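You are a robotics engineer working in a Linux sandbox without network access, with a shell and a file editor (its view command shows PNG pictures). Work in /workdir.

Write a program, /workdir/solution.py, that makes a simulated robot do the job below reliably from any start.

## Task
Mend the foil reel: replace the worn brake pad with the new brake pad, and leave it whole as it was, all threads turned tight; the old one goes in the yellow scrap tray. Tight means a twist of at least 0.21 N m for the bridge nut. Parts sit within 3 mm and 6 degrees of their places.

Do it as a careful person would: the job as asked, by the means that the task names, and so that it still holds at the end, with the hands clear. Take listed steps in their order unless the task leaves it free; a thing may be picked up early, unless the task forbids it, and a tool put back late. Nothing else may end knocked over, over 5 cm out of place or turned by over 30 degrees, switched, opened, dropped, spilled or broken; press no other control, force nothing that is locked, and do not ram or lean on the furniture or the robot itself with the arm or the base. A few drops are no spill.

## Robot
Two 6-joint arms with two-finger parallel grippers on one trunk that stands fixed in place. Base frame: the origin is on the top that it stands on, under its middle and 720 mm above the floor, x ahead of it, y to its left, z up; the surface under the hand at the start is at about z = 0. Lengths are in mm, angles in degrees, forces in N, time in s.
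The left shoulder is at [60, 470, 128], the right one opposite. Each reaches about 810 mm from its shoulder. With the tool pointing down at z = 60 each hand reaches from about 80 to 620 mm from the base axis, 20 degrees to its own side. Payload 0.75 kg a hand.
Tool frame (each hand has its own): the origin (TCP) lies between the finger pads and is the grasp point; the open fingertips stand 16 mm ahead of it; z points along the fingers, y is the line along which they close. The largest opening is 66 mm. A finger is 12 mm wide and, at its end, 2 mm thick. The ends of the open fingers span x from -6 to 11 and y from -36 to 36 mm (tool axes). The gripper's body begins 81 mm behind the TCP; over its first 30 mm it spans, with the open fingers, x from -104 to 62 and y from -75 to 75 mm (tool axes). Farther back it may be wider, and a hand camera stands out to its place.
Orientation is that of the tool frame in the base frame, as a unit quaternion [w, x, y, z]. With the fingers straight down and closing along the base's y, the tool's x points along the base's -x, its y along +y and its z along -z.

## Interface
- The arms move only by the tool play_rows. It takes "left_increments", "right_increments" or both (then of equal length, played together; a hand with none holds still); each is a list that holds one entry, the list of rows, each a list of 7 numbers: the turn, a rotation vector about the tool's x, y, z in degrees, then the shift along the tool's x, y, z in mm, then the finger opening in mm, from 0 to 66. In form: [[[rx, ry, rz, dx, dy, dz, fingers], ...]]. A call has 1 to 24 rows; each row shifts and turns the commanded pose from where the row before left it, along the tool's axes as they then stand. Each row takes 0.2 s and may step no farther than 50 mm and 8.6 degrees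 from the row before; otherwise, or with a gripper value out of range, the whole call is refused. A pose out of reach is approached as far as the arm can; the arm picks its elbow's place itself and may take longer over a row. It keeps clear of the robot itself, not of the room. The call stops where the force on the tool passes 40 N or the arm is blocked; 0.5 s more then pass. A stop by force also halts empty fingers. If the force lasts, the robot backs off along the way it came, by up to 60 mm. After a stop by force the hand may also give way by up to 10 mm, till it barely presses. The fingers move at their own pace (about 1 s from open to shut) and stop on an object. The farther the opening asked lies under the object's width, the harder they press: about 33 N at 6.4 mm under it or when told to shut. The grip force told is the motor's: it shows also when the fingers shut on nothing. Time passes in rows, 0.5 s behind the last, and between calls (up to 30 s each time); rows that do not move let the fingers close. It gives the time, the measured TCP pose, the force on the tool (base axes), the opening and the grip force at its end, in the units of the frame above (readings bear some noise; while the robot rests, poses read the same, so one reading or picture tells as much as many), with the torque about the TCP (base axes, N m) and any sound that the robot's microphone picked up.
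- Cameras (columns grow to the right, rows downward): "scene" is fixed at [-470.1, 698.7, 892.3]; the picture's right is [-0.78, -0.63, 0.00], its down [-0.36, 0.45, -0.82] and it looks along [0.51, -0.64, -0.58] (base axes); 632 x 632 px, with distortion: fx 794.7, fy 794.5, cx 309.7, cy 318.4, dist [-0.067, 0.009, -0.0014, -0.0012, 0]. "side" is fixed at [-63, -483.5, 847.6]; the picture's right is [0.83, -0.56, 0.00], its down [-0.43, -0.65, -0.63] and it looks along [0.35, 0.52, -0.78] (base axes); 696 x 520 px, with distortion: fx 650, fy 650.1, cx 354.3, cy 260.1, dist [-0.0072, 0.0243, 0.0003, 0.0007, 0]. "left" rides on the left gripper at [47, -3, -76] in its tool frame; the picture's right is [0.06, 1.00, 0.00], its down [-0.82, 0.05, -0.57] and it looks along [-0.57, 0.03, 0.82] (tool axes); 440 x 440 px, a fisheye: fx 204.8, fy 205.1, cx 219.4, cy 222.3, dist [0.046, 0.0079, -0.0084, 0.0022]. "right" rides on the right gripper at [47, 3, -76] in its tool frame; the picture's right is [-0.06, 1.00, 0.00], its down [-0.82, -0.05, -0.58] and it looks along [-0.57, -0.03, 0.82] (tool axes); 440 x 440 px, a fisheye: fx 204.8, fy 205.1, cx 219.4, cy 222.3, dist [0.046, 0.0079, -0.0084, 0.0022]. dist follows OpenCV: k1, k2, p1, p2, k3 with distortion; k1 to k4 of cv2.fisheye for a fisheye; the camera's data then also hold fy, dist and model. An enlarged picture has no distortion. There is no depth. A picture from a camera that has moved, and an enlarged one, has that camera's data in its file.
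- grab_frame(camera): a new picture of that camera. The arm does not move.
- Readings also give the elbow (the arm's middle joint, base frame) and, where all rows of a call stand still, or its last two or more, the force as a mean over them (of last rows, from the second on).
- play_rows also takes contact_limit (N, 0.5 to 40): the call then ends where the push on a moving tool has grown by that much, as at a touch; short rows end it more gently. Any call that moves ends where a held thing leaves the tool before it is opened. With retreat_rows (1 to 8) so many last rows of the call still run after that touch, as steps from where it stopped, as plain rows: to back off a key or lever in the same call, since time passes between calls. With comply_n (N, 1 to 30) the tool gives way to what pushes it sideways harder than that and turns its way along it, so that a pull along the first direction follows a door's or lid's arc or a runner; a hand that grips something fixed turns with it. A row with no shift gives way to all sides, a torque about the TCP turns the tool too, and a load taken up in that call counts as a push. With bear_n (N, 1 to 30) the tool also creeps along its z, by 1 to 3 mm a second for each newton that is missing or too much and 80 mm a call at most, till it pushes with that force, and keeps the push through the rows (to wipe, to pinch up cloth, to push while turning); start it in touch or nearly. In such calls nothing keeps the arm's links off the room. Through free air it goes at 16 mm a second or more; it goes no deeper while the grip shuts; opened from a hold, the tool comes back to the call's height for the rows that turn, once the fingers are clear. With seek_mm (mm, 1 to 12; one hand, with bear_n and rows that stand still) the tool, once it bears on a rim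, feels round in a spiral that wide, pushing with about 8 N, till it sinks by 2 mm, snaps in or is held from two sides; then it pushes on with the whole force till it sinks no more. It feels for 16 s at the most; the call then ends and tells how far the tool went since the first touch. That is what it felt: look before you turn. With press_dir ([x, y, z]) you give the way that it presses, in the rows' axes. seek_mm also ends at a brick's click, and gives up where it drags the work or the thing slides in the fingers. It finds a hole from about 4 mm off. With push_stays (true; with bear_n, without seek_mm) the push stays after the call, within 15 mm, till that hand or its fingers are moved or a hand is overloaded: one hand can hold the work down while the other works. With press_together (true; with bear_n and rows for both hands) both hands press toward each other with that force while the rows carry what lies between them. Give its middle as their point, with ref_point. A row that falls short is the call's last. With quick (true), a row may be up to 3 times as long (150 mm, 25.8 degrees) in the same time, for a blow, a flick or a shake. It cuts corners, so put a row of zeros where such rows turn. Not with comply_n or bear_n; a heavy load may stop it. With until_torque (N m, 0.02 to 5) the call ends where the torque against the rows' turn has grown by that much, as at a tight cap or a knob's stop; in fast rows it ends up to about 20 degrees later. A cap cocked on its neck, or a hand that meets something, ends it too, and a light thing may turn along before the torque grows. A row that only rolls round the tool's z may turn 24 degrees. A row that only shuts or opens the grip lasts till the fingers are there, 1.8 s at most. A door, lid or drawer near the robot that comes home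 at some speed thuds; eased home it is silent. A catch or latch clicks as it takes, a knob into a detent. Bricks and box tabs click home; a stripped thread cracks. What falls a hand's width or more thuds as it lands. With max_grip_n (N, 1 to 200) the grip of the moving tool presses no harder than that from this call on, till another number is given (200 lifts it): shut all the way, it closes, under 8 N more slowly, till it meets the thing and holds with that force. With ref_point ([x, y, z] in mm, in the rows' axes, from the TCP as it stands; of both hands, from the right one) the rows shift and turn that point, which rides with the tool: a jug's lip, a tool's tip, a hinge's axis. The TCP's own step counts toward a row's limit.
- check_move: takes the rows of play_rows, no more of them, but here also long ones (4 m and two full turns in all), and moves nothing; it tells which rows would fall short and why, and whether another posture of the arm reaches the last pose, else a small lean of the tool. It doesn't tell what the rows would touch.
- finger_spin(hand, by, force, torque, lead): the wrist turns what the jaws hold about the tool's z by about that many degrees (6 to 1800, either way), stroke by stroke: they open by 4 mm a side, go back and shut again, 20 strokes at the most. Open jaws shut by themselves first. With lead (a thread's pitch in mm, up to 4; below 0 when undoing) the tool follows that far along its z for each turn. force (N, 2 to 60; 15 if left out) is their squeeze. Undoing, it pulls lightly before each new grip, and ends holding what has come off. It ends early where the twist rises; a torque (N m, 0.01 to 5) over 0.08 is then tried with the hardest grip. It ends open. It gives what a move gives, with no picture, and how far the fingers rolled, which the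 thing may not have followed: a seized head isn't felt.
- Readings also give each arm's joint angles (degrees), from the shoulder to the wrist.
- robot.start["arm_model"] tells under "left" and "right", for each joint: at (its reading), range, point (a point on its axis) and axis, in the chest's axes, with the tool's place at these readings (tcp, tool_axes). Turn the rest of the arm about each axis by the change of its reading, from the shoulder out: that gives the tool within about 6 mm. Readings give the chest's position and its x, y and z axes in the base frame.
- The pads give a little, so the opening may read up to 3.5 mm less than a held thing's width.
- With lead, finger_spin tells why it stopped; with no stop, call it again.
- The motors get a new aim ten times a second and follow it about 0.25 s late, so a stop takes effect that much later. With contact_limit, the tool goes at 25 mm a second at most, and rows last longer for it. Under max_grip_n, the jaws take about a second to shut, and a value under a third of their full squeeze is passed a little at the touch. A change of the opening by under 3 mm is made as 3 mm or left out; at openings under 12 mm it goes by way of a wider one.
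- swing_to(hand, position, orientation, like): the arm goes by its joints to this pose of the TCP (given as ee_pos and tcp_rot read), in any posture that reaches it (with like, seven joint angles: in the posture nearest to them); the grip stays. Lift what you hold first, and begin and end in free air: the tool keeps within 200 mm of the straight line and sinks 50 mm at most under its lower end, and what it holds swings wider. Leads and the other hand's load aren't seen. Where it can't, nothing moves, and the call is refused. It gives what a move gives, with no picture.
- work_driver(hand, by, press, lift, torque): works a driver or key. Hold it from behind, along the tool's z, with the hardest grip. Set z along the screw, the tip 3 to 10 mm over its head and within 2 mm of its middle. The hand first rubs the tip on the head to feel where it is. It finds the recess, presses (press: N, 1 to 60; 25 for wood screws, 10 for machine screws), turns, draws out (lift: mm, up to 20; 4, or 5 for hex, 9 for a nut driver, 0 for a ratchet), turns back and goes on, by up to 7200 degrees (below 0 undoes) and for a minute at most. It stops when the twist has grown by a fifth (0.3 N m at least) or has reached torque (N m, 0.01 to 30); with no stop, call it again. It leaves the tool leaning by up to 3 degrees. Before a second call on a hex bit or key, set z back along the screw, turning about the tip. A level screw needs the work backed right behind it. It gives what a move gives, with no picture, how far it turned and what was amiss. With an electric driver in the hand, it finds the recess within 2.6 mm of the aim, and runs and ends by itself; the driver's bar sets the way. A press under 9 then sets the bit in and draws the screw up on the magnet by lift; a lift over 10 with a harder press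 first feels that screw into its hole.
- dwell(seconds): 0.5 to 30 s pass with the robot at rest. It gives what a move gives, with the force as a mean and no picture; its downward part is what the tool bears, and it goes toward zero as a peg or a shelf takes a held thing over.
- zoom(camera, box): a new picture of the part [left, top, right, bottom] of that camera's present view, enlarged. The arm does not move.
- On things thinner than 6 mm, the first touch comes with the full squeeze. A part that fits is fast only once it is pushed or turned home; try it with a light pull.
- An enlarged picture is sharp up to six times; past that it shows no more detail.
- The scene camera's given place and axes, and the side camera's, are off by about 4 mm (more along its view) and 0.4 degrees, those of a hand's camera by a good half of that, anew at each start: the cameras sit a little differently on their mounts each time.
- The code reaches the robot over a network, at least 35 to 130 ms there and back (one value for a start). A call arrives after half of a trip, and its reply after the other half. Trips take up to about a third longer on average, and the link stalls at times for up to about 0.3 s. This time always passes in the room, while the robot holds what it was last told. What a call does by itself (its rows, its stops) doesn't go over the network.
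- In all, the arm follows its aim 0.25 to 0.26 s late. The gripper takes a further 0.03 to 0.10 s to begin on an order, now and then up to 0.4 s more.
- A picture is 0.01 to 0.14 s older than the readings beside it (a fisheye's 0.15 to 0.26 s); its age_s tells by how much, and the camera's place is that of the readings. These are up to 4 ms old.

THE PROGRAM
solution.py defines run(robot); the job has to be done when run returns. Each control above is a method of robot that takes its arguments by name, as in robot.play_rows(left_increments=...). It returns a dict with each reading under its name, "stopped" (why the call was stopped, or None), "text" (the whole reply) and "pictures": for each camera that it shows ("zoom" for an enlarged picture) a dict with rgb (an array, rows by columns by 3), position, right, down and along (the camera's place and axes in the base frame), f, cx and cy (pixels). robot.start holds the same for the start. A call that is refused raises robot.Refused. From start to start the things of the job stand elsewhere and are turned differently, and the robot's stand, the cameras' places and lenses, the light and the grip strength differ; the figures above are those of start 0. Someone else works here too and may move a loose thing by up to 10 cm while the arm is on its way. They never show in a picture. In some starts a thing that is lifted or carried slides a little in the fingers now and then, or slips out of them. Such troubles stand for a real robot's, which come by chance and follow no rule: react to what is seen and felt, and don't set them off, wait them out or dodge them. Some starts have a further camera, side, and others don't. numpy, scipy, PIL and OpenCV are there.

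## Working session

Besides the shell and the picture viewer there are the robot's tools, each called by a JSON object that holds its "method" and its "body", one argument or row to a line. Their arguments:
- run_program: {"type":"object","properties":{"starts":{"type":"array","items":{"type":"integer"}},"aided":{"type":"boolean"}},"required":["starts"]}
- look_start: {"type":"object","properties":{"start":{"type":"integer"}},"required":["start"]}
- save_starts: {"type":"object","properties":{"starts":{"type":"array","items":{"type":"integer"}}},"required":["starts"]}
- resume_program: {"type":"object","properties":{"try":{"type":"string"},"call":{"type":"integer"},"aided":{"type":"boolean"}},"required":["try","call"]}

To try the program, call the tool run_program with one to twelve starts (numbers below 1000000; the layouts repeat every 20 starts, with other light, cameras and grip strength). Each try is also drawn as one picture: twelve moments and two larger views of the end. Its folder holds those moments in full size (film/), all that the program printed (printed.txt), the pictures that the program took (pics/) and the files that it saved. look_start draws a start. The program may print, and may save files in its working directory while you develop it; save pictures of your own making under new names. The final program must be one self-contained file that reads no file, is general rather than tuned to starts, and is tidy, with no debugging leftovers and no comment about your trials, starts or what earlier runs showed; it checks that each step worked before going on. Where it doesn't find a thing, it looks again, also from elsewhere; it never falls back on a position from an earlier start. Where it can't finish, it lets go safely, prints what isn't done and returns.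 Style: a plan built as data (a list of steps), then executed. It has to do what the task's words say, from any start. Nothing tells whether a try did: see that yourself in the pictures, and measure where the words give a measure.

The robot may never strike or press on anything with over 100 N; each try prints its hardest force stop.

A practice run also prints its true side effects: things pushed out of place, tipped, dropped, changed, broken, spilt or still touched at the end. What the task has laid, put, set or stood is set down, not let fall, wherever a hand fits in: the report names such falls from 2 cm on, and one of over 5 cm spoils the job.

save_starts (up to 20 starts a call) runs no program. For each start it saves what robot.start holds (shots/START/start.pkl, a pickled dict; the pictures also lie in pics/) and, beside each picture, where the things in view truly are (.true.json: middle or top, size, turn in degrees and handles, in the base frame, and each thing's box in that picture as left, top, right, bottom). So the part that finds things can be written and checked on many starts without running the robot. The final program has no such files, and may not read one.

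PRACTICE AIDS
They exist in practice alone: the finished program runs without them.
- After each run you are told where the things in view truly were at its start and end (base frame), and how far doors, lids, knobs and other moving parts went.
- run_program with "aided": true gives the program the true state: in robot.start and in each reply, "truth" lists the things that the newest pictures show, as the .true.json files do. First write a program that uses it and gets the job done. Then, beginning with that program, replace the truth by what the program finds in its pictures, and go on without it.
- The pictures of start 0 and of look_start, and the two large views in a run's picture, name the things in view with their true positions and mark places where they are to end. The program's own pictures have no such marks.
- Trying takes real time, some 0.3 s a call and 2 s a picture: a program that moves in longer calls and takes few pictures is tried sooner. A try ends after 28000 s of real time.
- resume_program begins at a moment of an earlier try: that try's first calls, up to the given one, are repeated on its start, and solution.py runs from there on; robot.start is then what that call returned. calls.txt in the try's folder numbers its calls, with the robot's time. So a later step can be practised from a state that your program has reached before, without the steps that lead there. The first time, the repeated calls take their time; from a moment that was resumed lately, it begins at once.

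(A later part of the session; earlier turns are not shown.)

```bash
cd /workdir; grep -v "^#[0-9]* \(turn\|clamp .* nut\)" runs/022_start6/log.txt | cut -c1-210
```

```text
#0 ===== 0 ('survey',) t 0.00 0.00 cpu 0.07
#2 mount left 0.86 [1.7 -4.8 -0.8 0.2 0.1 0.0]
#4 mount right 0.86 [-0.1 -0.3 -2.1 0.1 0.1 -0.1]
#6 search reel 2 0.66 [241.3 -0.1 0.0 0.0 0.0 0.2] T[([230.0, 0.0, 117.0], -90.0, 0)]
#6 way (0, 0) (0, 0) 0 [np.float64(68.9), np.float64(49.1)]
#8 learn left [-16.4 -0.6 -0.0 -0.5 1.2 0.2] sup 0.72 n 628
#8 way (0, 0) (0, 0) 0 [np.float64(45.3), np.float64(29.5)]
#10 learn left [-0.1 0.4 -0.0 -0.0 -0.0 -0.1] sup 0.72 n 429
#10 way (0, 0) (0, 0) 0 [np.float64(24.5), np.float64(15.9)]
#12 learn left [0.7 -0.1 -0.1 0.1 -0.1 0.1] sup 0.76 n 482
#12 way (0, 0) (0, 0) 0 [np.float64(12.2), np.float64(78.7)]
#13 way (0, 0) (0, 0) 0 [np.float64(72.6), np.float64(49.2)]
#15 learn right [-18.6 -7.4 0.8 -0.2 2.9 -1.0] sup 0.74 n 617
#15 way (0, 0) (0, 0) 0 [np.float64(40.8), np.float64(29.5)]
#17 learn right [0.1 -0.1 0.5 0.2 -0.1 0.0] sup 0.73 n 423
#17 way (0, 0) (0, 0) 0 [np.float64(29.2), np.float64(15.9)]
#19 learn right [0.6 0.0 -0.5 -0.3 0.2 0.0] sup 0.72 n 500
#19 way (0, 0) (0, 0) 0 [np.float64(15.6), np.float64(82.5)]
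#22 search leaflet 8 0.82 [430.3 77.0 0.0 0.0 0.0 10.2] T[([420.0, 75.0, 133.0], -80.0, 0)]
#22 search scrap tray 8 0.73 [130.7 -210.3 0.0 -0.0 -0.0 -108.1] T[(None, -109.0, None), ([123.0, -226.0, 14.0], -109.0, 0)]
#22 search new pad 8 0.73 [242.5 192.4 0.0 0.0 0.0 0.0] T[([230.0, 193.0, 5.0], 107.0, 0)]
#22 ===== 1 ('bring', 'left nut', 'table') t 27.70 41.10 cpu 27.50
#22 sweep left nut left 330 0.00 [65.9 13.1 83.9 1.2 83.1 -163.8] [65.9 13.1 83.9 1.3 83.1 166.2]
#23 way (0, 0) (0, 0) 0 [np.float64(76.1), np.float64(15.5)]
#26 learn left [0.4 0.1 -0.0 0.1 0.1 -0.1] sup 0.74 n 159
#26 sight left nut [0.2 -0.7 0.5 0.2 0.0 -0.0] [241.2 79.2 122.5 0.2 0.0 0.2] T[([230.0, 80.0, 129.0], -90.0, 0), ([230.0, -80.0, 129.0], -90.0, 0)] sup 0.66 n 37
#60 pull 4 0.10
#67 pull 4 2.89
#68 pull 12 9.81
#70 load left nut [0.4 -0.1 -0.9 0.0 -1.7 0.0] [240.4 81.3 147.7 1.7 -1.4 98.7] T[([229.0, 81.0, 155.0], 53.0, 0), ([230.0, -80.0, 129.0], -90.0, 0)] sup 0.59 n 60
#70 put left nut table left 5.88 0 [140.0 240.0 0.0 0.0 0.0 0.0] 0.00 [70.8 -15.6 134.2 3.1 62.3 70.0]
#70 way (5, 0) (0, 0) 0 [np.float64(8.5), np.float64(43.6)]
#72 load left nut [0.4 -0.1 -1.0 0.1 2.6 -0.0] [141.3 238.2 71.9 -0.8 2.2 0.4] T[([131.0, 240.0, 78.0], -45.0, 2), ([230.0, -80.0, 129.0], -90.0, 0)] sup 0.63 n 60
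#74 sink 0.00 3 [0.8 1.4 -0.6 0.2 -0.5 -0.1] [-0.4, 6.1, 21.9]
#77 sight left nut [-1.0 1.8 2.3 0.0 -0.6 0.0] [139.0 241.8 2.3 0.0 -0.6 0.0] T[([130.0, 243.0, 7.0], -46.0, 0), ([230.0, -80.0, 129.0], -90.0, 0)] sup 0.72 n 73
#77 ===== 2 ('bring', 'right nut', 'table') t 167.20 41.10 cpu 28.57
#77 sweep right nut right 330 0.00 [64.6 13.2 83.4 2.5 84.9 165.2] [64.6 13.2 83.4 2.4 84.9 -164.8]
#78 way (0, 0) (0, 0) 0 [np.float64(39.6), np.float64(78.5)]
#79 way (0, 0) (0, 0) 0 [np.float64(79.3), np.float64(15.5)]
#81 learn right [-0.2 -0.2 -0.2 -0.2 0.2 0.1] sup 0.77 n 214
#81 sight right nut [0.4 -0.2 -0.8 0.1 0.1 0.0] [242.0 -80.3 121.2 0.1 0.1 0.2] T[([130.0, 243.0, 7.0], -46.0, 0), ([230.0, -80.0, 129.0], -90.0, 0)] sup 0.70 n 37
#116 pull 4 -0.00
#125 pull 4 2.86
#126 pull 12 10.05
#128 load right nut [0.5 0.1 -0.5 -0.2 1.4 -0.0] [240.7 -83.3 149.2 0.9 -0.1 -128.5] T[([130.0, 243.0, 7.0], -46.0, 0), ([228.0, -82.0, 157.0], 63.0, 1)] sup 0.63 n 59
#128 put right nut table right 3.33 0 [300.0 -200.0 0.0 0.0 0.0 0.0] 0.00 [48.5 4.4 111.6 1.6 64.7 49.6]
#128 way (5, 0) (0, 0) 0 [np.float64(10.1), np.float64(37.6)]
#131 load right nut [0.2 -0.3 -0.5 0.1 0.3 -0.0] [298.7 -200.0 70.8 0.3 0.5 0.1] T[([130.0, 243.0, 7.0], -46.0, 0), ([286.0, -200.0, 79.0], -168.0, 2)] sup 0.67 n 59
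#133 sink 0.00 3 [0.0 0.0 -0.9 0.1 0.1 -0.2] [-1.3, -1.9, 9.5]
#136 sight right nut [-0.2 1.1 0.6 -0.1 -0.5 0.0] [299.8 -198.9 0.6 -0.1 -0.5 0.0] T[([130.0, 243.0, 7.0], -46.0, 0), ([288.0, -198.0, 7.0], -168.0, 0)] sup 0.72 n 73
#136 ===== 3 ('bring', 'bridge bar', 'table') t 171.50 275.00 cpu 29.50
#136 take bridge bar right 9.60 180 90.21 0.00 [68.5 29.8 58.3 2.4 93.6 -21.0]
#137 way (5, 0) (5, 0) 0 [np.float64(36.3), np.float64(25.8)]
#139 learn right [0.3 -0.5 -1.0 0.0 0.2 0.0] sup 0.71 n 365
#141 learn right [-0.5 0.0 0.3 0.0 0.0 0.0] sup 0.67 n 325
#145 at 0.58 [0.2 -0.1 -1.1 -0.2 -0.2 0.3]
#146 clamp bridge bar 29.70 27.50
#148 load bridge bar [0.1 0.7 3.2 0.6 0.0 -0.3] [241.4 -0.5 146.9 -0.1 0.1 0.4] T[([230.0, -1.0, 152.0], -90.0, 0)] sup 0.80 n 138
#148 put bridge bar table right 12.69 0 [360.0 -280.0 0.0 0.0 0.0 -60.0] 30.28 [31.4 4.8 112.5 2.7 65.0 1.8]
#148 way (5, 0) (10, 0) 0 [np.float64(7.7), np.float64(36.4)]
#150 load bridge bar [-0.1 -0.1 -4.0 -0.8 0.0 0.1] [355.3 -280.8 63.3 -0.2 1.1 -60.4] T[([343.0, -283.0, 69.0], -151.0, 1)] sup 0.71 n 136
#154 sink 0.00 3 [-0.4 0.2 -0.3 0.0 0.1 -0.2] [-1.0, -2.0, 9.4]
#157 sight bridge bar [0.3 0.8 -0.3 0.1 -0.1 0.1] [360.3 -279.2 -0.3 0.1 -0.0 -59.9] T[([348.0, -281.0, 5.0], -150.0, 0)] sup 0.85 n 163
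#157 ===== 4 ('bring', 'spring', 'table') t 171.50 303.10 cpu 30.30
#157 take spring left 12.37 0 0.21 0.00 [69.5 29.5 58.7 1.3 92.0 69.7]
#158 way (0, 0) (0, 0) 0 [np.float64(36.9), np.float64(84.0)]
#159 way (0, 0) (0, 0) 0 [np.float64(78.9), np.float64(29.0)]
#161 learn left [0.0 1.0 -0.0 0.2 -0.2 -0.0] sup 0.74 n 468
#163 learn left [0.2 1.1 -0.3 0.1 0.0 0.0] sup 0.76 n 408
#168 at 0.46 [0.1 -0.4 -0.1 -0.5 -0.1 0.3]
#169 clamp spring 17.50 32.80
#171 load spring [0.6 0.0 0.6 0.0 -0.1 -0.0] [241.2 1.3 147.7 0.3 0.2 0.9] T[([229.0, 2.0, 155.0], -90.0, 1)] sup 0.66 n 55
#171 put spring table left 9.09 0 [220.0 300.0 0.0 0.0 0.0 0.0] 0.00 [47.3 -18.0 136.6 1.3 61.7 47.4]
#171 way (0, 0) (5, 0) 0 [np.float64(23.1), np.float64(41.4)]
#173 load spring [0.3 -0.0 -0.5 0.0 0.0 0.0] [218.8 300.2 68.6 -0.3 0.1 0.2] T[([209.0, 301.0, 75.0], -91.0, 0)] sup 0.70 n 55
#177 sink 0.00 3 [0.1 0.0 0.3 0.1 -0.1 -0.1] [-0.8, 6.0, 23.6]
#180 sight spring [-0.2 0.9 -0.8 0.0 -0.3 0.0] [219.8 300.9 -0.8 0.0 -0.3 0.0] T[([210.0, 301.0, 8.0], -91.0, 0)] sup 0.75 n 64
#180 ===== 5 ('bring', 'flange', 'table') t 338.20 309.00 cpu 33.01
#180 take flange left 11.57 0 0.21 0.00 [69.5 29.5 58.3 1.2 92.5 69.7]
#181 way (0, 0) (5, 0) 0 [np.float64(41.7), np.float64(31.5)]
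#183 learn left [0.3 0.5 0.4 0.1 -0.1 0.0] sup 0.74 n 429
#185 learn left [0.3 0.2 -0.0 0.1 -0.0 0.0] sup 0.76 n 360
#192 at 1.48 [-0.9 -0.0 -2.3 0.4 0.2 -0.5]
#193 clamp flange 26.90 32.20
#195 load flange [0.2 0.0 1.5 -0.1 -0.3 -0.0] [239.3 -0.2 150.2 0.2 -0.3 -0.4] T[([228.0, 0.0, 158.0], -91.0, 0)] sup 0.77 n 95
#195 put flange table left 10.44 0 [300.0 380.0 0.0 0.0 0.0 0.0] 0.00 [20.5 -13.4 132.1 1.5 61.9 20.5]
#195 way (0, 0) (17, 0) 0 [np.float64(25.6), np.float64(34.2)]
#197 load flange [-0.0 -0.1 0.0 0.0 -0.0 0.0] [297.2 378.7 69.5 -1.0 0.2 -0.1] T[([289.0, 378.0, 75.0], -90.0, 1)] sup 0.80 n 96
#199 sink 0.00 3 [0.8 -0.9 0.6 -0.3 -0.2 -0.1] [-3.0, 2.4, 21.7]
#202 sight flange [0.9 -0.5 0.8 -0.3 -0.1 -0.0] [300.9 379.5 0.8 -0.3 -0.1 -0.0] T[([293.0, 378.0, 7.0], -90.0, 0)] sup 0.81 n 126
#202 ===== 6 ('bring', 'foil roll', 'table') t 371.20 309.00 cpu 33.88
#202 take foil roll right 11.09 0 0.21 0.00 [68.1 30.1 52.4 2.6 99.2 68.7]
#203 way (0, 0) (0, 0) 0 [np.float64(35.0), np.float64(77.7)]
#204 way (0, 0) (0, 0) 0 [np.float64(80.5), np.float64(40.5)]
#206 learn right [0.2 -0.1 0.6 -0.2 -0.2 0.1] sup 0.77 n 510
#208 learn right [0.2 -0.0 0.8 -0.1 -0.1 0.0] sup 0.81 n 322
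#214 at 0.60 [-0.3 -0.3 -0.8 0.1 -0.1 -0.0]
#215 clamp foil roll 53.20 28.50
#217 load foil roll [-1.1 0.0 1.6 0.1 0.1 0.0] [241.2 -2.8 147.6 -1.0 0.6 -0.3] T[([230.0, -3.0, 173.0], -90.0, 1)] sup 0.77 n 120
#217 put foil roll table right 10.58 0 [380.0 -400.0 0.0 0.0 0.0 0.0] -0.00 [11.3 -2.5 115.2 2.5 69.0 12.0]
#217 way (0, 0) (5, 0) 0 [np.float64(22.9), np.float64(60.2)]
#219 load foil roll [0.0 -0.0 0.0 -0.0 -0.0 0.0] [375.9 -398.3 66.2 1.0 1.0 0.1] T[([363.0, -400.0, 91.0], -90.0, 2)] sup 0.80 n 120
#223 sink 0.00 3 [0.6 0.7 -0.0 -0.0 -0.0 0.1] [-0.2, -0.9, 12.5]
#226 sight foil roll [1.9 0.9 -0.1 -0.2 -0.2 -0.0] [381.9 -399.1 -0.1 -0.2 -0.2 -0.0] T[([369.0, -400.0, 25.0], -90.0, 0)] sup 0.73 n 120
#226 ===== 7 ('bring', 'hub', 'table') t 374.80 407.60 cpu 34.86
#226 take hub left 14.50 0 0.21 0.00 [69.5 30.0 52.9 1.2 97.4 69.7]
#227 way (0, 0) (0, 0) 0 [np.float64(43.4), np.float64(83.5)]
#228 way (0, 0) (0, 0) 0 [np.float64(77.0), np.float64(50.4)]
#230 learn left [0.3 0.3 -0.3 0.1 -0.0 0.0] sup 0.76 n 483
#232 learn left [0.0 0.5 0.8 0.1 -0.0 0.0] sup 0.76 n 369
#239 at 1.74 [-0.3 1.0 -2.8 0.5 0.3 -0.1]
#240 clamp hub 23.10 27.90
#242 load hub [-0.3 -0.0 1.0 -0.1 -0.1 -0.0] [238.2 -1.3 154.8 -0.6 -0.4 -0.1] T[([227.0, -1.0, 182.0], -90.0, 1)] sup 0.75 n 93
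#242 put hub table left 14.05 0 [160.0 160.0 0.0 0.0 0.0 0.0] 0.00 [72.9 -2.8 115.7 1.1 67.5 73.0]
#242 way (0, 0) (10, 0) 0 [np.float64(30.3), np.float64(43.5)]
#244 load hub [0.2 -0.0 0.1 -0.1 -0.4 -0.0] [159.7 157.8 73.7 -1.0 -0.8 0.3] T[([150.0, 160.0, 99.0], -90.0, 1)] sup 0.76 n 93
#246 sink 0.00 3 [0.8 -0.9 0.4 -0.6 -0.2 0.2] [-1.9, 1.5, 16.0]
#249 sight hub [0.7 -0.2 1.3 -0.2 -0.1 0.0] [160.7 159.8 1.3 -0.2 -0.1 0.0] T[([151.0, 162.0, 27.0], -90.0, 0)] sup 0.81 n 117
#249 ===== 8 ('bring', 'worn pad', 'tray') t 443.70 411.60 cpu 35.90
#249 take worn pad right 13.84 0 0.21 17.00 [61.8 36.8 47.8 18.0 104.7 64.7]
#250 way (0, 0) (0, 0) 0 [np.float64(39.0), np.float64(77.5)]
#251 way (0, 0) (0, 0) 0 [np.float64(80.2), np.float64(27.1)]
#253 learn right [0.1 -0.0 -0.0 -0.0 0.1 0.0] sup 0.77 n 331
#255 learn right [-0.4 -0.0 0.9 -0.1 0.0 -0.0] sup 0.77 n 267
#260 at 0.74 [-0.4 0.6 0.4 0.2 0.3 -0.1]
#261 clamp worn pad 48.60 32.60
#263 load worn pad [-1.0 -0.2 -1.3 0.1 -1.9 0.0] [242.5 1.6 146.9 0.1 -1.6 -0.4] T[([231.0, 1.0, 153.0], -90.0, 0)] sup 0.79 n 72
#263 put worn pad tray right 1.17 170 [130.7 -210.3 4.0 0.0 0.0 61.9] 61.90 [71.8 2.8 116.3 6.0 81.3 9.5]
#263 way (0, 0) (5, 0) 0 [np.float64(22.3), np.float64(23.3)]
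#265 sight scrap tray [16.4 -10.6 1.8 0.1 -0.1 -0.7] [147.2 -220.9 1.8 0.2 -0.0 -108.8] T[(None, -109.0, None), ([123.0, -226.0, 14.0], -109.0, 0)] sup 0.51 n 63
#265 put worn pad tray right 0.00 -170 [147.2 -220.9 5.8 -0.0 -0.2 81.2] 81.20 [72.8 1.9 117.4 -0.2 81.1 -6.7]
#265 way (0, 0) (0, 0) 0 [np.float64(24.0), np.float64(34.7)]
#267 sight scrap tray [-19.6 5.9 1.1 -0.1 -0.4 0.0] [127.6 -215.0 2.9 0.4 -0.4 -108.8] T[(None, -109.0, None), ([123.0, -226.0, 14.0], -109.0, 0)] sup 0.52 n 65
#267 put worn pad tray right 1.19 160 [127.6 -215.0 6.9 -0.3 -0.4 51.2] 51.21 [70.1 1.2 118.3 8.4 80.1 17.6]
#267 way (0, 0) (0, 0) 0 [np.float64(32.6), np.float64(28.7)]
#269 sight scrap tray [19.5 -5.9 -0.3 0.2 1.0 0.4] [147.2 -220.8 2.6 -0.3 0.5 -108.3] T[(None, -109.0, None), ([123.0, -226.0, 14.0], -109.0, 0)] sup 0.51 n 66
#269 put worn pad tray right 0.00 -170 [147.2 -220.9 6.6 0.5 0.3 81.7] 81.66 [72.5 2.0 117.4 0.2 81.1 -7.7]
#269 way (0, 0) (0, 0) 0 [np.float64(29.9), np.float64(33.9)]
#271 sight scrap tray [-19.5 5.9 0.5 -0.2 -1.0 -0.5] [127.7 -215.0 3.1 0.5 -0.3 -108.8] T[(None, -109.0, None), ([123.0, -226.0, 14.0], -109.0, 0)] sup 0.51 n 66
#271 put worn pad tray right 1.19 160 [127.6 -215.0 7.1 -0.2 -0.4 51.2] 51.18 [70.1 1.2 118.3 8.5 80.1 17.6]
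#271 way (0, 0) (0, 0) 0 [np.float64(30.0), np.float64(28.8)]
#273 sight scrap tray [19.5 -6.0 -0.3 0.1 0.7 0.3] [147.1 -221.0 2.8 -0.2 0.3 -108.5] T[(None, -109.0, None), ([123.0, -226.0, 14.0], -109.0, 0)] sup 0.52 n 66
#273 put worn pad tray right 0.00 -170 [147.2 -221.0 6.8 0.3 0.1 81.5] 81.53 [72.6 1.9 117.4 0.1 81.1 -7.3]
#273 way (0, 0) (0, 0) 0 [np.float64(30.9), np.float64(33.7)]
#275 sight scrap tray [-19.8 6.0 0.1 -0.1 -0.7 -0.1] [127.4 -215.0 2.9 0.4 -0.2 -108.6] T[(None, -109.0, None), ([123.0, -226.0, 14.0], -109.0, 0)] sup 0.50 n 66
#275 put worn pad tray right 1.19 160 [127.3 -215.0 6.9 -0.2 -0.4 51.4] 51.38 [70.1 1.2 118.3 8.5 80.1 17.4]
#275 way (0, 0) (0, 0) 0 [np.float64(31.4), np.float64(28.7)]
#277 sight scrap tray [19.6 -6.2 -0.2 0.1 0.7 0.2] [147.0 -221.2 2.7 -0.2 0.4 -108.4] T[(None, -109.0, None), ([123.0, -226.0, 14.0], -109.0, 0)] sup 0.52 n 67
#277 put worn pad tray right 0.00 -170 [147.0 -221.2 6.7 0.4 0.2 81.6] 81.59 [72.6 1.9 117.5 0.1 81.1 -7.4]
#277 way (0, 0) (0, 0) 0 [np.float64(30.2), np.float64(33.8)]
#279 sight scrap tray [-19.5 6.3 0.2 -0.3 -1.1 -0.5] [127.5 -215.0 2.8 0.6 -0.6 -108.9] T[(None, -109.0, None), ([123.0, -226.0, 14.0], -109.0, 0)] sup 0.52 n 66
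#279 put worn pad tray right 1.19 160 [127.4 -214.9 6.8 -0.5 -0.6 51.1] 51.13 [70.3 1.2 118.3 8.2 80.1 18.0]
#279 way (0, 0) (0, 0) 0 [np.float64(31.4), np.float64(28.8)]
#281 sight scrap tray [19.5 -6.0 -0.5 0.3 1.3 0.5] [147.0 -221.0 2.3 -0.4 0.5 -108.3] T[(None, -109.0, None), ([123.0, -226.0, 14.0], -109.0, 0)] sup 0.51 n 67
#281 put worn pad tray right 0.00 -170 [147.0 -221.0 6.3 0.5 0.3 81.7] 81.65 [72.5 2.0 117.4 0.2 81.1 -7.7]
#281 way (0, 0) (0, 0) 0 [np.float64(30.9), np.float64(34.2)]
#283 sight scrap tray [-19.6 6.0 0.2 -0.1 -0.9 -0.3] [127.4 -214.9 2.5 0.4 -0.2 -108.6] T[(None, -109.0, None), ([123.0, -226.0, 14.0], -109.0, 0)] sup 0.51 n 66
#283 put worn pad tray right 1.19 160 [127.4 -214.9 6.5 -0.1 -0.4 51.4] 51.37 [70.1 1.2 118.3 8.5 80.1 17.4]
#283 way (0, 0) (0, 0) 0 [np.float64(30.9), np.float64(28.7)]
#285 sight scrap tray [19.6 -5.9 0.1 0.1 0.7 0.1] [147.0 -220.8 2.7 -0.2 0.4 -108.5] T[(None, -109.0, None), ([123.0, -226.0, 14.0], -109.0, 0)] sup 0.53 n 67
#285 PRINT bring worn pad tray: the worn pad does not get there
#285 put worn pad tray right 0.00 -170 [147.0 -220.9 6.7 0.4 0.2 81.5] 81.48 [72.6 2.0 117.4 0.1 81.1 -7.3]
#285 way (0, 0) (0, 0) 0 [np.float64(32.8), np.float64(33.8)]
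#287 sight scrap tray [-19.5 5.9 0.0 -0.2 -0.8 -0.0] [127.5 -214.9 2.7 0.4 -0.3 -108.6] T[(None, -109.0, None), ([123.0, -226.0, 14.0], -109.0, 0)] sup 0.50 n 66
#287 put worn pad tray right 2.86 -180 [127.4 -214.9 6.7 -0.3 -0.4 71.4] 71.43 [74.4 2.1 117.2 3.3 81.3 3.6]
#287 way (0, 0) (0, 0) 0 [np.float64(31.9), np.float64(33.8)]
#289 sight scrap tray [-0.3 0.3 -0.0 -0.0 0.2 -0.0] [127.2 -214.6 2.7 0.3 -0.2 -108.6] T[(None, -109.0, None), ([123.0, -226.0, 14.0], -109.0, 0)] sup 0.48 n 69
#290 load worn pad [0.5 0.1 -0.0 -0.0 0.0 -0.0] [129.3 -214.6 69.3 -0.6 -0.4 71.9] T[([118.0, -214.0, 74.0], -18.0, 2)] sup 0.85 n 70
#294 sink 6.70 3 [0.8 -2.3 -2.4 -0.3 -0.1 0.0] [-0.4, 1.4, 5.7]
#297 sight worn pad [-0.8 -1.0 -2.5 0.0 0.3 -0.0] [126.6 -215.9 4.2 -0.1 -0.2 71.4] T[([115.0, -215.0, 9.0], -17.0, 0)] sup 0.83 n 81
#297 ===== 9 ('bring', 'new pad', 'reel') t 449.70 508.50 cpu 40.42
#297 take new pad left 12.27 -50 -49.96 17.00 [56.3 11.8 104.0 3.0 81.4 5.9]
#298 way (0, 0) (0, 0) 0 [np.float64(32.8), np.float64(82.8)]
#299 way (0, 0) (0, 0) 0 [np.float64(76.8), np.float64(26.1)]
#301 sight new pad [-2.3 -0.3 1.7 -0.2 -0.0 -0.0] [240.1 192.1 1.7 -0.2 -0.0 0.0] T[([230.0, 193.0, 5.0], 107.0, 0)] sup 0.77 n 81
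#303 sight new pad [0.4 0.2 -1.9 0.3 0.2 -0.0] [240.5 192.4 -0.2 0.1 0.1 0.0] T[([230.0, 193.0, 5.0], 107.0, 0)] sup 0.76 n 81
< truncated lines 178-209 >
...[-0.1 -0.0 -0.1 0.0 0.2 0.0] [241.9 0.8 118.5 0.7 0.4 0.4] T[([231.0, 1.0, 146.0], -90.0, 1)] sup 0.76 n 93
#349 mouth (0, 0) 0.59 [0.1 -0.2 -1.1 -0.1 0.0 0.1] T[([230.0, 0.0, 151.0], -90.0, 0)]
#350 sink 113.00 3 [0.5 -0.9 -1.9 -0.2 0.0 0.1] [0.7, -2.9, 2.0]
#351 sink 99.00 3 [0.4 -1.1 -1.7 -0.4 0.0 0.2] [0.4, -1.3, 2.6]
#352 sink 79.00 3 [0.1 -0.2 -1.1 -0.4 0.0 0.4] [-1.5, 3.4, 0.6]
#353 sink 59.00 3 [0.5 -0.8 -1.0 -0.3 -0.1 -0.1] [0.6, 0.2, 1.6]
#354 sink 39.00 3 [-0.2 -0.6 -0.1 -0.5 -0.2 -0.4] [1.0, -0.7, 2.4]
#355 sink 27.00 3 [-0.3 -0.5 -0.7 -0.2 -0.1 0.1] [-2.2, 5.9, 1.7]
#358 learn left [0.2 -0.1 -0.1 0.0 -0.0 -0.0] sup 0.77 n 513
#358 sight hub [-0.5 -0.3 0.6 0.1 -0.1 -0.0] [240.8 -0.4 27.6 0.1 -0.1 0.2] T[([230.0, 0.0, 54.0], -90.0, 0)] sup 0.82 n 96
#358 ===== 11 ('bring', 'foil roll', 'reel') t 595.70 513.60 cpu 42.60
#358 take foil roll right 0.59 0 -0.00 0.26 [11.6 -2.4 114.9 2.5 69.2 12.3]
#359 way (0, 0) (0, 0) 0 [np.float64(49.0), np.float64(77.9)]
#360 way (0, 0) (0, 0) 0 [np.float64(77.8), np.float64(43.1)]
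#362 sight foil roll [0.2 -0.6 0.2 0.2 -0.1 0.0] [382.1 -399.7 0.1 0.0 -0.3 -0.0] T[([369.0, -400.0, 25.0], -90.0, 0)] sup 0.74 n 121
#364 sight foil roll [-2.3 3.5 -0.0 -0.1 0.3 -0.0] [379.8 -396.2 0.1 -0.1 0.0 -0.0] T[([345.0, -463.0, 25.0], -90.0, 0)] sup 0.05 n 118
#364 PRINT bring foil roll reel: the foil roll is not where it was
#369 search foil roll 4 0.74 [362.2 -467.1 0.0 0.0 0.0 0.0] T[([345.0, -463.0, 25.0], -90.0, 0)]
#369 take foil roll right 0.59 0 0.00 0.00 [-0.6 -7.2 120.3 2.8 68.7 0.1]
#369 way (0, 0) (0, 0) 0 [np.float64(43.0), np.float64(43.0)]
#371 sight foil roll [-3.8 3.3 -0.1 -0.8 -0.3 -0.0] [358.5 -463.8 -0.1 -0.8 -0.3 0.0] T[([345.0, -463.0, 25.0], -90.0, 0)] sup 0.70 n 117
#373 sight foil roll [-0.2 0.8 0.5 0.7 0.0 -0.0] [358.3 -463.1 0.4 -0.1 -0.3 -0.0] T[([345.0, -463.0, 25.0], -90.0, 0)] sup 0.78 n 120
#379 at 0.42 [-0.0 -0.2 0.7 0.2 -0.2 -0.1]
#380 clamp foil roll 53.20 28.20
#382 load foil roll [-0.9 -0.1 -1.0 -0.1 0.4 0.0] [357.1 -464.2 68.6 -0.3 -0.4 -0.2] T[([344.0, -464.0, 93.0], -90.0, 0)] sup 0.82 n 121
#382 put foil roll reel right 0.58 0 [241.3 -0.1 32.0 0.0 0.0 0.2] 0.21 [68.3 30.2 51.9 2.2 99.4 68.7]
#382 way (0, 0) (0, 0) 0 [np.float64(67.4), np.float64(25.5)]
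#384 learn right [0.0 -0.4 0.2 -0.1 -0.1 0.1] sup 0.76 n 477
#384 load foil roll [-0.0 0.0 -0.1 -0.0 0.2 -0.0] [245.8 1.7 146.6 -0.4 -1.3 -0.8] T[([234.0, 2.0, 172.0], -91.0, 1)] sup 0.79 n 121
#386 learn right [0.1 -0.1 0.5 -0.1 -0.1 0.0] sup 0.80 n 389
#386 load foil roll [-0.0 -0.0 0.1 -0.0 -0.1 -0.0] [242.7 0.2 79.5 -0.6 -0.3 -0.2] T[([231.0, 0.0, 105.0], -90.0, 1)] sup 0.76 n 121
#389 mouth (0, 0) 0.50 [-0.8 -0.0 -0.1 0.0 0.4 0.2] T[([230.0, 0.0, 110.0], -89.0, 0)]
#390 sink 72.00 3 [0.0 0.8 -0.1 0.2 -0.1 -0.2] [-1.4, -2.3, 1.5]
#391 sink 58.00 3 [-0.2 0.9 0.7 -0.2 -0.1 -0.1] [-0.4, -2.4, 2.5]
#392 sink 32.00 3 [-0.5 1.0 0.4 0.1 0.1 -0.2] [-0.3, -0.5, 1.5]
#395 learn right [0.1 0.0 -0.4 -0.1 -0.0 0.0] sup 0.77 n 535
#395 sight foil roll [0.3 0.8 -0.9 -0.5 0.2 -0.0] [241.6 0.7 31.1 -0.5 0.2 0.2] T[([230.0, 1.0, 57.0], -90.0, 0)] sup 0.83 n 93
#395 ===== 12 ('bring', 'flange', 'reel') t 601.30 645.40 cpu 44.99
#395 take flange left 1.21 0 -0.00 0.31 [20.2 -13.8 132.1 1.8 61.8 20.1]
#396 way (0, 0) (0, 0) 0 [np.float64(45.6), np.float64(82.8)]
#397 way (0, 0) (0, 0) 0 [np.float64(78.4), np.float64(36.6)]
#399 sight flange [0.3 -0.6 -0.7 0.2 -0.1 0.0] [301.2 378.9 0.2 -0.1 -0.2 -0.0] T[([293.0, 378.0, 7.0], -90.0, 0)] sup 0.80 n 126
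#401 sight flange [0.1 0.1 0.6 0.3 -0.2 0.0] [301.3 379.0 0.7 0.2 -0.3 -0.0] T[([293.0, 378.0, 7.0], -90.0, 0)] sup 0.82 n 114
#407 at 0.49 [0.3 -0.0 0.8 -0.2 -0.1 -0.2]
#408 clamp flange 26.90 32.80
#410 load flange [-1.6 0.0 -1.4 0.1 0.3 0.0] [301.4 380.3 68.8 -0.0 -1.0 -0.2] T[([293.0, 379.0, 75.0], -90.0, 0)] sup 0.80 n 97
#410 put flange reel left 0 0 [241.3 -0.1 82.0 0.0 0.0 0.2] 0.21 [69.5 29.5 58.0 0.9 92.6 69.6]
#410 way (17, 0) (0, 0) 0 [np.float64(36.1), np.float64(25.5)]
#412 learn left [-0.0 0.1 0.1 0.0 -0.1 0.0] sup 0.74 n 469
#412 load flange [-0.1 0.0 0.1 0.0 -0.1 -0.0] [245.2 0.4 149.4 0.7 -1.3 0.9] T[([234.0, 1.0, 157.0], -89.0, 1)] sup 0.79 n 97
#414 learn left [0.1 -0.1 0.3 0.0 -0.0 -0.0] sup 0.73 n 429
#414 load flange [0.1 0.0 -0.1 -0.0 -0.3 -0.0] [243.5 -0.6 121.3 0.1 -0.6 0.8] T[([232.0, 0.0, 129.0], -89.0, 0)] sup 0.80 n 97
#417 mouth (0, 0) 0.58 [-0.5 0.2 -0.4 -0.1 0.0 -0.2] T[([230.0, 0.0, 133.0], -90.0, 1)]
#418 sink 113.00 3 [-0.1 -0.0 -1.7 -0.3 -0.3 -0.3] [1.3, -3.0, 1.8]
#419 sink 99.00 3 [-0.1 0.3 -1.8 -0.2 0.0 -0.4] [-1.5, -0.2, 1.8]
#420 sink 82.00 3 [0.1 0.1 -0.2 -0.2 0.0 0.2] [1.1, -0.8, 3.0]
#423 learn left [-0.1 0.1 0.1 -0.0 -0.0 -0.0] sup 0.75 n 460
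#423 sight flange [0.2 0.1 -0.3 -0.1 0.2 0.0] [241.5 0.0 81.7 -0.1 0.2 0.2] T[([230.0, 0.0, 89.0], -89.0, 0)] sup 0.78 n 104
#423 ===== 13 ('bring', 'spring', 'reel') t 684.80 651.00 cpu 46.14
#423 take spring left 5.05 0 0.00 0.34 [47.4 -18.4 136.8 1.0 61.6 47.7]
#424 way (0, 0) (5, 0) 0 [np.float64(34.0), np.float64(41.9)]
#426 sight spring [0.2 -0.3 -0.2 -0.1 -0.1 -0.0] [220.0 300.7 -1.0 -0.1 -0.4 0.0] T[([210.0, 301.0, 8.0], -91.0, 0)] sup 0.74 n 64
#428 sight spring [-0.1 -0.0 1.2 0.3 0.4 0.0] [219.9 300.7 0.2 0.2 -0.0 -0.0] T[([210.0, 301.0, 8.0], -91.0, 0)] sup 0.77 n 64
#433 at 0.61 [-0.4 -0.3 0.6 -0.1 -0.1 -0.1]
#434 clamp spring 17.50 33.20
#436 load spring [-0.7 0.0 0.3 0.0 -0.5 -0.0] [218.4 303.8 69.0 0.2 -1.4 0.8] T[([209.0, 304.0, 75.0], -91.0, 0)] sup 0.65 n 55
#436 put spring reel left 3.36 0 [241.3 -0.1 96.0 0.0 0.0 0.2] 0.21 [69.2 29.7 58.5 1.6 92.3 69.5]
#436 way (0, 0) (5, 0) 0 [np.float64(40.6), np.float64(25.5)]
#438 learn left [-0.1 -0.1 0.1 -0.0 -0.1 0.0] sup 0.74 n 465
#438 load spring [-0.2 -0.0 0.2 -0.0 0.5 -0.0] [239.0 -0.8 144.6 1.4 -0.0 0.8] T[([227.0, -1.0, 153.0], -91.0, 1)] sup 0.67 n 55
#440 learn left [0.1 0.2 0.5 0.1 -0.0 0.0] sup 0.76 n 418
#440 load spring [-0.1 -0.0 -0.0 0.1 0.8 0.0] [238.9 -3.8 120.5 0.1 0.8 0.7] T[([227.0, -4.0, 129.0], -91.0, 0)] sup 0.66 n 55
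#448 mouth (0, 0) 0.84 [-0.8 0.3 -0.4 -0.0 0.1 -0.2] T[([229.0, 0.0, 133.0], -91.0, 0)]
#449 sink 113.00 3 [1.3 -0.1 -4.2 0.2 0.1 0.5] [-0.1, -3.2, 2.9]
#450 sink 96.00 3 [0.9 -0.3 -0.6 0.2 0.0 -0.0] [1.7, -3.2, 9.4]
#453 learn left [-0.1 0.2 -0.1 -0.0 -0.0 0.0] sup 0.74 n 459
#453 sight spring [0.3 -0.3 1.0 0.1 0.1 -0.0] [241.6 -0.4 97.0 0.1 0.1 0.2] T[([231.0, 0.0, 104.0], -91.0, 0)] sup 0.69 n 41
#453 ===== 14 ('bring', 'bridge bar', 'reel') t 724.10 651.00 cpu 48.92
#453 take bridge bar right 3.10 180 30.08 0.09 [31.7 4.5 112.1 2.7 65.1 2.3]
#454 way (0, 0) (0, 0) 0 [np.float64(26.1), np.float64(77.9)]
#455 way (0, 0) (0, 0) 0 [np.float64(78.5), np.float64(39.5)]
#457 sight bridge bar [-0.1 -2.3 -0.1 -0.2 0.2 -0.1] [360.3 -281.5 -0.4 -0.2 0.0 -60.0] T[([348.0, -281.0, 5.0], -150.0, 0)] sup 0.85 n 163
#459 sight bridge bar [-0.3 -0.0 -0.3 0.3 -0.2 0.0] [360.0 -281.5 -0.7 0.2 -0.0 -59.9] T[([348.0, -281.0, 5.0], -150.0, 0)] sup 0.84 n 154
#462 at 0.65 [0.5 -0.4 -0.1 0.0 -0.0 0.4]
#463 clamp bridge bar 29.70 28.40
#465 load bridge bar [0.0 0.6 0.7 0.5 0.0 -0.4] [360.1 -284.2 68.6 -0.0 -0.3 -60.0] T[([348.0, -284.0, 75.0], -150.0, 0)] sup 0.70 n 137
#465 put bridge bar reel right 0 0 [241.3 -0.1 112.0 0.0 0.0 0.2] 90.59 [68.5 30.2 57.6 2.2 94.4 -21.4]
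#465 way (10, 0) (5, 0) 0 [np.float64(37.4), np.float64(11.0)]
#467 learn right [-0.1 -0.5 -0.2 -0.0 -0.0 -0.0] sup 0.80 n 112
#467 load bridge bar [0.0 0.0 0.3 0.0 0.0 -0.1] [243.0 1.1 145.7 -1.0 -0.8 0.1] T[([232.0, 1.0, 151.0], -90.0, 2)] sup 0.80 n 137
#469 learn right [0.0 0.0 -0.1 0.0 -0.0 -0.0] sup 0.80 n 170
#469 load bridge bar [0.0 -0.0 0.0 0.3 0.0 0.0] [242.2 2.9 135.5 0.4 -0.3 0.4] T[([231.0, 3.0, 141.0], -90.0, 1)] sup 0.82 n 137
#477 mouth (0, 0) 0.91 [0.6 -0.4 0.9 0.1 0.2 0.2] T[([231.0, -1.0, 146.0], -90.0, 0)]
#478 sink 127.50 3 [0.8 0.5 1.1 0.5 -0.1 0.0] [1.5, 2.1, 4.7]
#479 sink 112.00 3 [1.0 1.2 12.7 1.5 -0.7 0.1] [1.1, 1.6, 15.5]
#480 sink 112.00 8 [1.0 1.2 12.8 2.0 -0.9 0.1] [1.1, 0.7, 18.7]
#480 PRINT bring bridge bar reel: the bridge bar sticks
#481 put bridge bar reel right 0.51 180 [241.3 -0.1 112.0 -0.0 -0.0 -179.8] -89.37 [68.2 28.6 60.4 2.8 91.9 158.3]
#481 way (0, 0) (0, 0) 0 [np.float64(7.7), np.float64(11.0)]
#484 learn right [-0.3 -0.1 0.6 0.0 0.2 -0.2] sup 0.57 n 131
#484 load bridge bar [0.1 -0.8 0.3 -8.1 -0.0 0.3] [244.1 1.6 153.4 0.7 13.0 -178.5] T[([232.0, 1.0, 159.0], 91.0, 11)] sup 0.56 n 131
#486 learn right [-0.0 0.0 0.2 -0.0 0.1 0.0] sup 0.74 n 100
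#486 load bridge bar [-0.0 -0.0 -1.0 -1.9 0.0 -0.1] [242.9 0.3 140.0 0.1 -3.6 179.8] T[([231.0, 0.0, 146.0], 90.0, 3)] sup 0.75 n 128
#487 mouth (0, 0) 0.60 [0.4 0.3 -1.0 0.6 -0.2 -0.3] T[([232.0, 0.0, 145.0], 90.0, 1)]
#488 sink 127.50 3 [1.4 1.0 6.9 0.6 -0.7 -0.3] [2.1, 5.5, 15.0]
#489 sink 127.50 8 [1.4 1.1 6.9 1.0 -0.9 -0.2] [-2.5, -6.9, 12.0]
#491 learn right [-0.1 -0.1 -0.4 -0.0 0.0 -0.0] sup 0.78 n 141
#491 load bridge bar [-0.0 0.1 0.2 0.7 0.0 -0.1] [245.2 -0.0 139.7 0.4 -1.2 -179.7] T[([233.0, 0.0, 146.0], 90.0, 1)] sup 0.78 n 130
#499 mouth (0, 0) 1.54 [0.9 0.4 2.5 0.2 -0.2 0.2] T[([232.0, 0.0, 148.0], 90.0, 0)]
#500 sink 127.50 3 [0.3 0.5 2.4 0.9 -0.1 0.3] [2.8, 9.8, 3.9]
#501 sink 112.00 3 [-0.4 0.8 1.7 0.9 0.0 0.1] [-0.2, 0.9, 3.6]
#504 learn right [0.1 -0.3 -0.2 -0.1 0.1 0.1] sup 0.71 n 337
#504 sight bridge bar [0.6 0.1 -0.9 -0.0 0.1 -0.0] [241.9 -0.0 111.1 -0.1 -0.1 -179.8] T[([230.0, 0.0, 117.0], 90.0, 0)] sup 0.83 n 122
#504 ===== 15 ('bring', 'left nut', 'reel') t 730.20 791.10 cpu 50.61
#504 take left nut left 1.25 0 0.00 0.59 [72.8 -16.4 135.0 0.4 61.6 73.3]
#505 way (0, 0) (0, 0) 0 [np.float64(24.4), np.float64(82.8)]
#506 way (0, 0) (0, 0) 0 [np.float64(75.9), np.float64(41.9)]
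#508 sight left nut [-1.0 -1.0 -0.3 -0.2 -0.1 -0.0] [138.0 240.8 2.0 -0.2 -0.6 0.0] T[([130.0, 243.0, 7.0], -46.0, 0), ([288.0, -198.0, 7.0], -168.0, 0)] sup 0.73 n 73
#510 sight left nut [0.5 0.2 -2.0 0.2 0.4 -0.0] [138.5 241.0 0.0 -0.0 -0.2 -0.0] T[([130.0, 243.0, 7.0], -46.0, 0), ([288.0, -198.0, 7.0], -168.0, 0)] sup 0.75 n 73
#515 at 0.57 [0.0 0.0 0.6 -0.3 -0.0 0.6]
#518 load left nut [0.3 -0.2 -1.3 0.1 1.8 -0.0] [137.1 243.2 69.3 -0.6 1.5 0.8] T[([128.0, 245.0, 76.0], -45.0, 1), ([288.0, -198.0, 7.0], -168.0, 0)] sup 0.64 n 59
#518 put left nut reel left 0 0 [241.0 79.9 130.0 0.0 0.0 0.2] 0.21 [66.8 12.4 83.8 -0.4 83.4 67.2]
#518 way (0, 0) (5, 0) 0 [np.float64(38.3), np.float64(16.0)]
#520 learn left [0.1 -1.2 0.0 -0.2 -0.0 0.0] sup 0.79 n 261
#520 load left nut [0.0 0.1 -0.2 0.0 -0.2 0.0] [238.8 81.8 150.1 0.8 0.7 0.3] T[([227.0, 82.0, 158.0], -46.0, 1), ([288.0, -198.0, 7.0], -168.0, 0)] sup 0.67 n 59
#522 learn left [-0.1 0.4 0.1 0.1 -0.0 0.0] sup 0.80 n 260
#522 load left nut [-0.1 0.0 0.1 -0.0 0.2 -0.0] [243.1 77.9 141.1 -0.2 -0.2 0.1] T[([231.0, 78.0, 149.0], -46.0, 2), ([288.0, -198.0, 7.0], -168.0, 0)] sup 0.67 n 59
#530 mouth (0, 0) 0.77 [0.1 -0.7 0.2 0.1 -0.1 -0.3] T[([229.0, 80.0, 148.0], -46.0, 2), ([288.0, -198.0, 7.0], -168.0, 0)]
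#531 sink 130.00 3 [0.8 -1.2 3.0 -0.4 -0.2 0.1] [0.5, -1.6, 12.8]
#532 sink 130.00 8 [0.7 -0.4 -2.0 -0.5 -0.2 0.2] [-2.4, 5.3, 7.4]
#533 sink 130.00 3 [0.6 -0.4 -1.9 -0.3 -0.1 0.2] [-3.5, 8.0, -1.5]
#536 learn left [-0.0 -0.3 0.2 -0.0 -0.0 -0.0] sup 0.79 n 264
#536 sight left nut [0.0 0.1 -0.7 -0.0 -0.3 -0.0] [241.0 79.9 129.3 -0.0 -0.3 0.2] T[([230.0, 80.0, 136.0], -46.0, 0), ([288.0, -198.0, 7.0], -168.0, 0)] sup 0.75 n 73
#536 ===== 16 ('tighten', 'left nut') t 831.10 797.10 cpu 51.52
#536 sweep left nut left 330 0.00 [65.9 13.2 83.7 1.1 83.4 -163.8] [66.0 13.3 83.7 1.1 83.3 166.2]
#536 way (0, 0) (0, 0) 0 [np.float64(17.9), np.float64(9.6)]
#538 learn left [-0.2 -0.4 0.1 -0.0 0.1 -0.1] sup 0.80 n 240
#538 sight left nut [-0.1 -0.4 0.7 0.3 0.0 0.0] [240.9 79.5 130.0 0.3 -0.3 0.2] T[([230.0, 80.0, 136.0], -46.0, 0), ([288.0, -198.0, 7.0], -168.0, 0)] sup 0.64 n 73
#597 PRINT the left nut is tight at 0.42 N m
#600 learn left [-0.2 -0.2 0.2 -0.0 0.1 -0.0] sup 0.77 n 234
#600 sight left nut [-0.0 0.5 -0.7 -0.0 -0.0 0.0] [241.0 80.3 121.6 -0.0 -0.0 0.2] T[([230.0, 80.0, 128.0], -68.0, 0), ([288.0, -198.0, 7.0], -168.0, 0)] sup 0.76 n 37
#600 ===== 17 ('bring', 'right nut', 'reel') t 940.80 797.10 cpu 52.26
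#600 take right nut right 0.00 0 -0.00 0.49 [48.2 5.0 110.7 2.1 65.8 49.2]
#601 way (0, 0) (0, 0) 0 [np.float64(14.5), np.float64(77.8)]
#602 way (0, 0) (0, 0) 0 [np.float64(76.2), np.float64(38.2)]
#604 sight right nut [0.7 0.8 -0.9 0.3 0.1 0.0] [300.5 -198.2 -0.3 0.2 -0.4 -0.0] T[([230.0, 80.0, 128.0], -68.0, 0), ([288.0, -198.0, 7.0], -168.0, 0)] sup 0.70 n 74
#606 sight right nut [0.2 0.2 -1.3 -0.2 -0.1 -0.0] [300.8 -198.0 -1.6 -0.0 -0.5 0.0] T[([230.0, 80.0, 128.0], -68.0, 0), ([288.0, -198.0, 7.0], -168.0, 0)] sup 0.68 n 73
#612 at 0.36 [0.1 -0.3 -0.1 0.1 -0.1 -0.2]
#615 load right nut [0.6 -0.2 -0.6 0.1 2.4 0.0] [300.4 -196.8 68.8 0.0 1.8 0.1] T[([230.0, 80.0, 128.0], -68.0, 0), ([288.0, -197.0, 77.0], -167.0, 0)] sup 0.70 n 60
#615 put right nut reel right 0 0 [241.6 -80.1 130.0 0.0 0.0 0.2] 0.21 [65.8 12.6 83.2 0.3 85.1 66.6]
#615 way (0, 0) (5, 0) 0 [np.float64(37.8), np.float64(16.0)]
#617 learn right [0.0 0.5 0.4 0.1 -0.1 0.1] sup 0.78 n 271
#617 load right nut [-0.0 0.0 -0.1 0.0 0.3 -0.0] [240.2 -76.8 151.5 -0.8 0.4 0.6] T[([230.0, 80.0, 128.0], -68.0, 0), ([227.0, -77.0, 160.0], -167.0, 2)] sup 0.69 n 60
#619 learn right [0.2 0.0 0.2 0.0 -0.1 0.0] sup 0.80 n 270
#619 load right nut [-0.1 0.0 0.1 -0.0 0.1 -0.0] [241.9 -76.8 136.2 -0.2 -0.0 0.5] T[([230.0, 80.0, 128.0], -68.0, 0), ([229.0, -77.0, 145.0], -167.0, 2)] sup 0.70 n 60
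#625 mouth (0, 0) 0.50 [-0.1 0.5 0.3 0.2 0.2 0.1] T[([230.0, 80.0, 128.0], -68.0, 0), ([230.0, -80.0, 148.0], -167.0, 2)]
#626 sink 130.00 3 [0.1 0.2 -1.4 0.0 0.1 -0.2] [0.4, 0.0, 2.4]
#627 sink 130.00 3 [0.1 0.2 -1.6 0.0 0.1 -0.2] [0.4, -1.4, 1.7]
#630 learn right [-0.1 0.1 0.0 0.0 -0.0 0.0] sup 0.76 n 273
#630 sight right nut [-0.0 0.1 -1.4 -0.1 -0.2 0.0] [241.6 -80.0 128.6 -0.1 -0.2 0.2] T[([230.0, 80.0, 128.0], -68.0, 0), ([230.0, -80.0, 136.0], -167.0, 0)] sup 0.69 n 73
#630 ===== 18 ('tighten', 'right nut') t 946.00 976.10 cpu 53.09
#630 sweep right nut right 330 0.00 [64.6 13.5 82.9 2.4 85.4 165.1] [64.6 13.5 82.9 2.4 85.4 -165.0]
#630 way (0, 0) (0, 0) 0 [np.float64(16.2), np.float64(10.3)]
#633 learn right [0.2 0.1 0.0 -0.0 0.1 -0.0] sup 0.65 n 209
#633 sight right nut [0.7 -0.4 0.8 0.1 0.3 0.0] [242.3 -80.5 129.3 0.0 0.0 0.2] T[([230.0, 80.0, 128.0], -68.0, 0), ([230.0, -80.0, 136.0], -167.0, 0)] sup 0.71 n 73
#684 PRINT the right nut is tight at 0.47 N m
#687 learn right [-0.1 0.5 0.6 0.2 0.1 -0.1] sup 0.71 n 358
#687 sight right nut [-0.4 -0.7 -0.6 0.2 -0.1 0.0] [241.2 -80.9 121.4 0.2 -0.1 0.2] T[([230.0, 80.0, 128.0], -68.0, 0), ([230.0, -80.0, 128.0], 170.0, 0)] sup 0.71 n 38
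#687 ===== 19 ('rest',) t 946.00 1074.70 cpu 53.80
#687 way (0, 0) (0, 0) 0 [np.float64(11.2), np.float64(82.2)]
#688 PRINT The reel is mended. cpu 54
```

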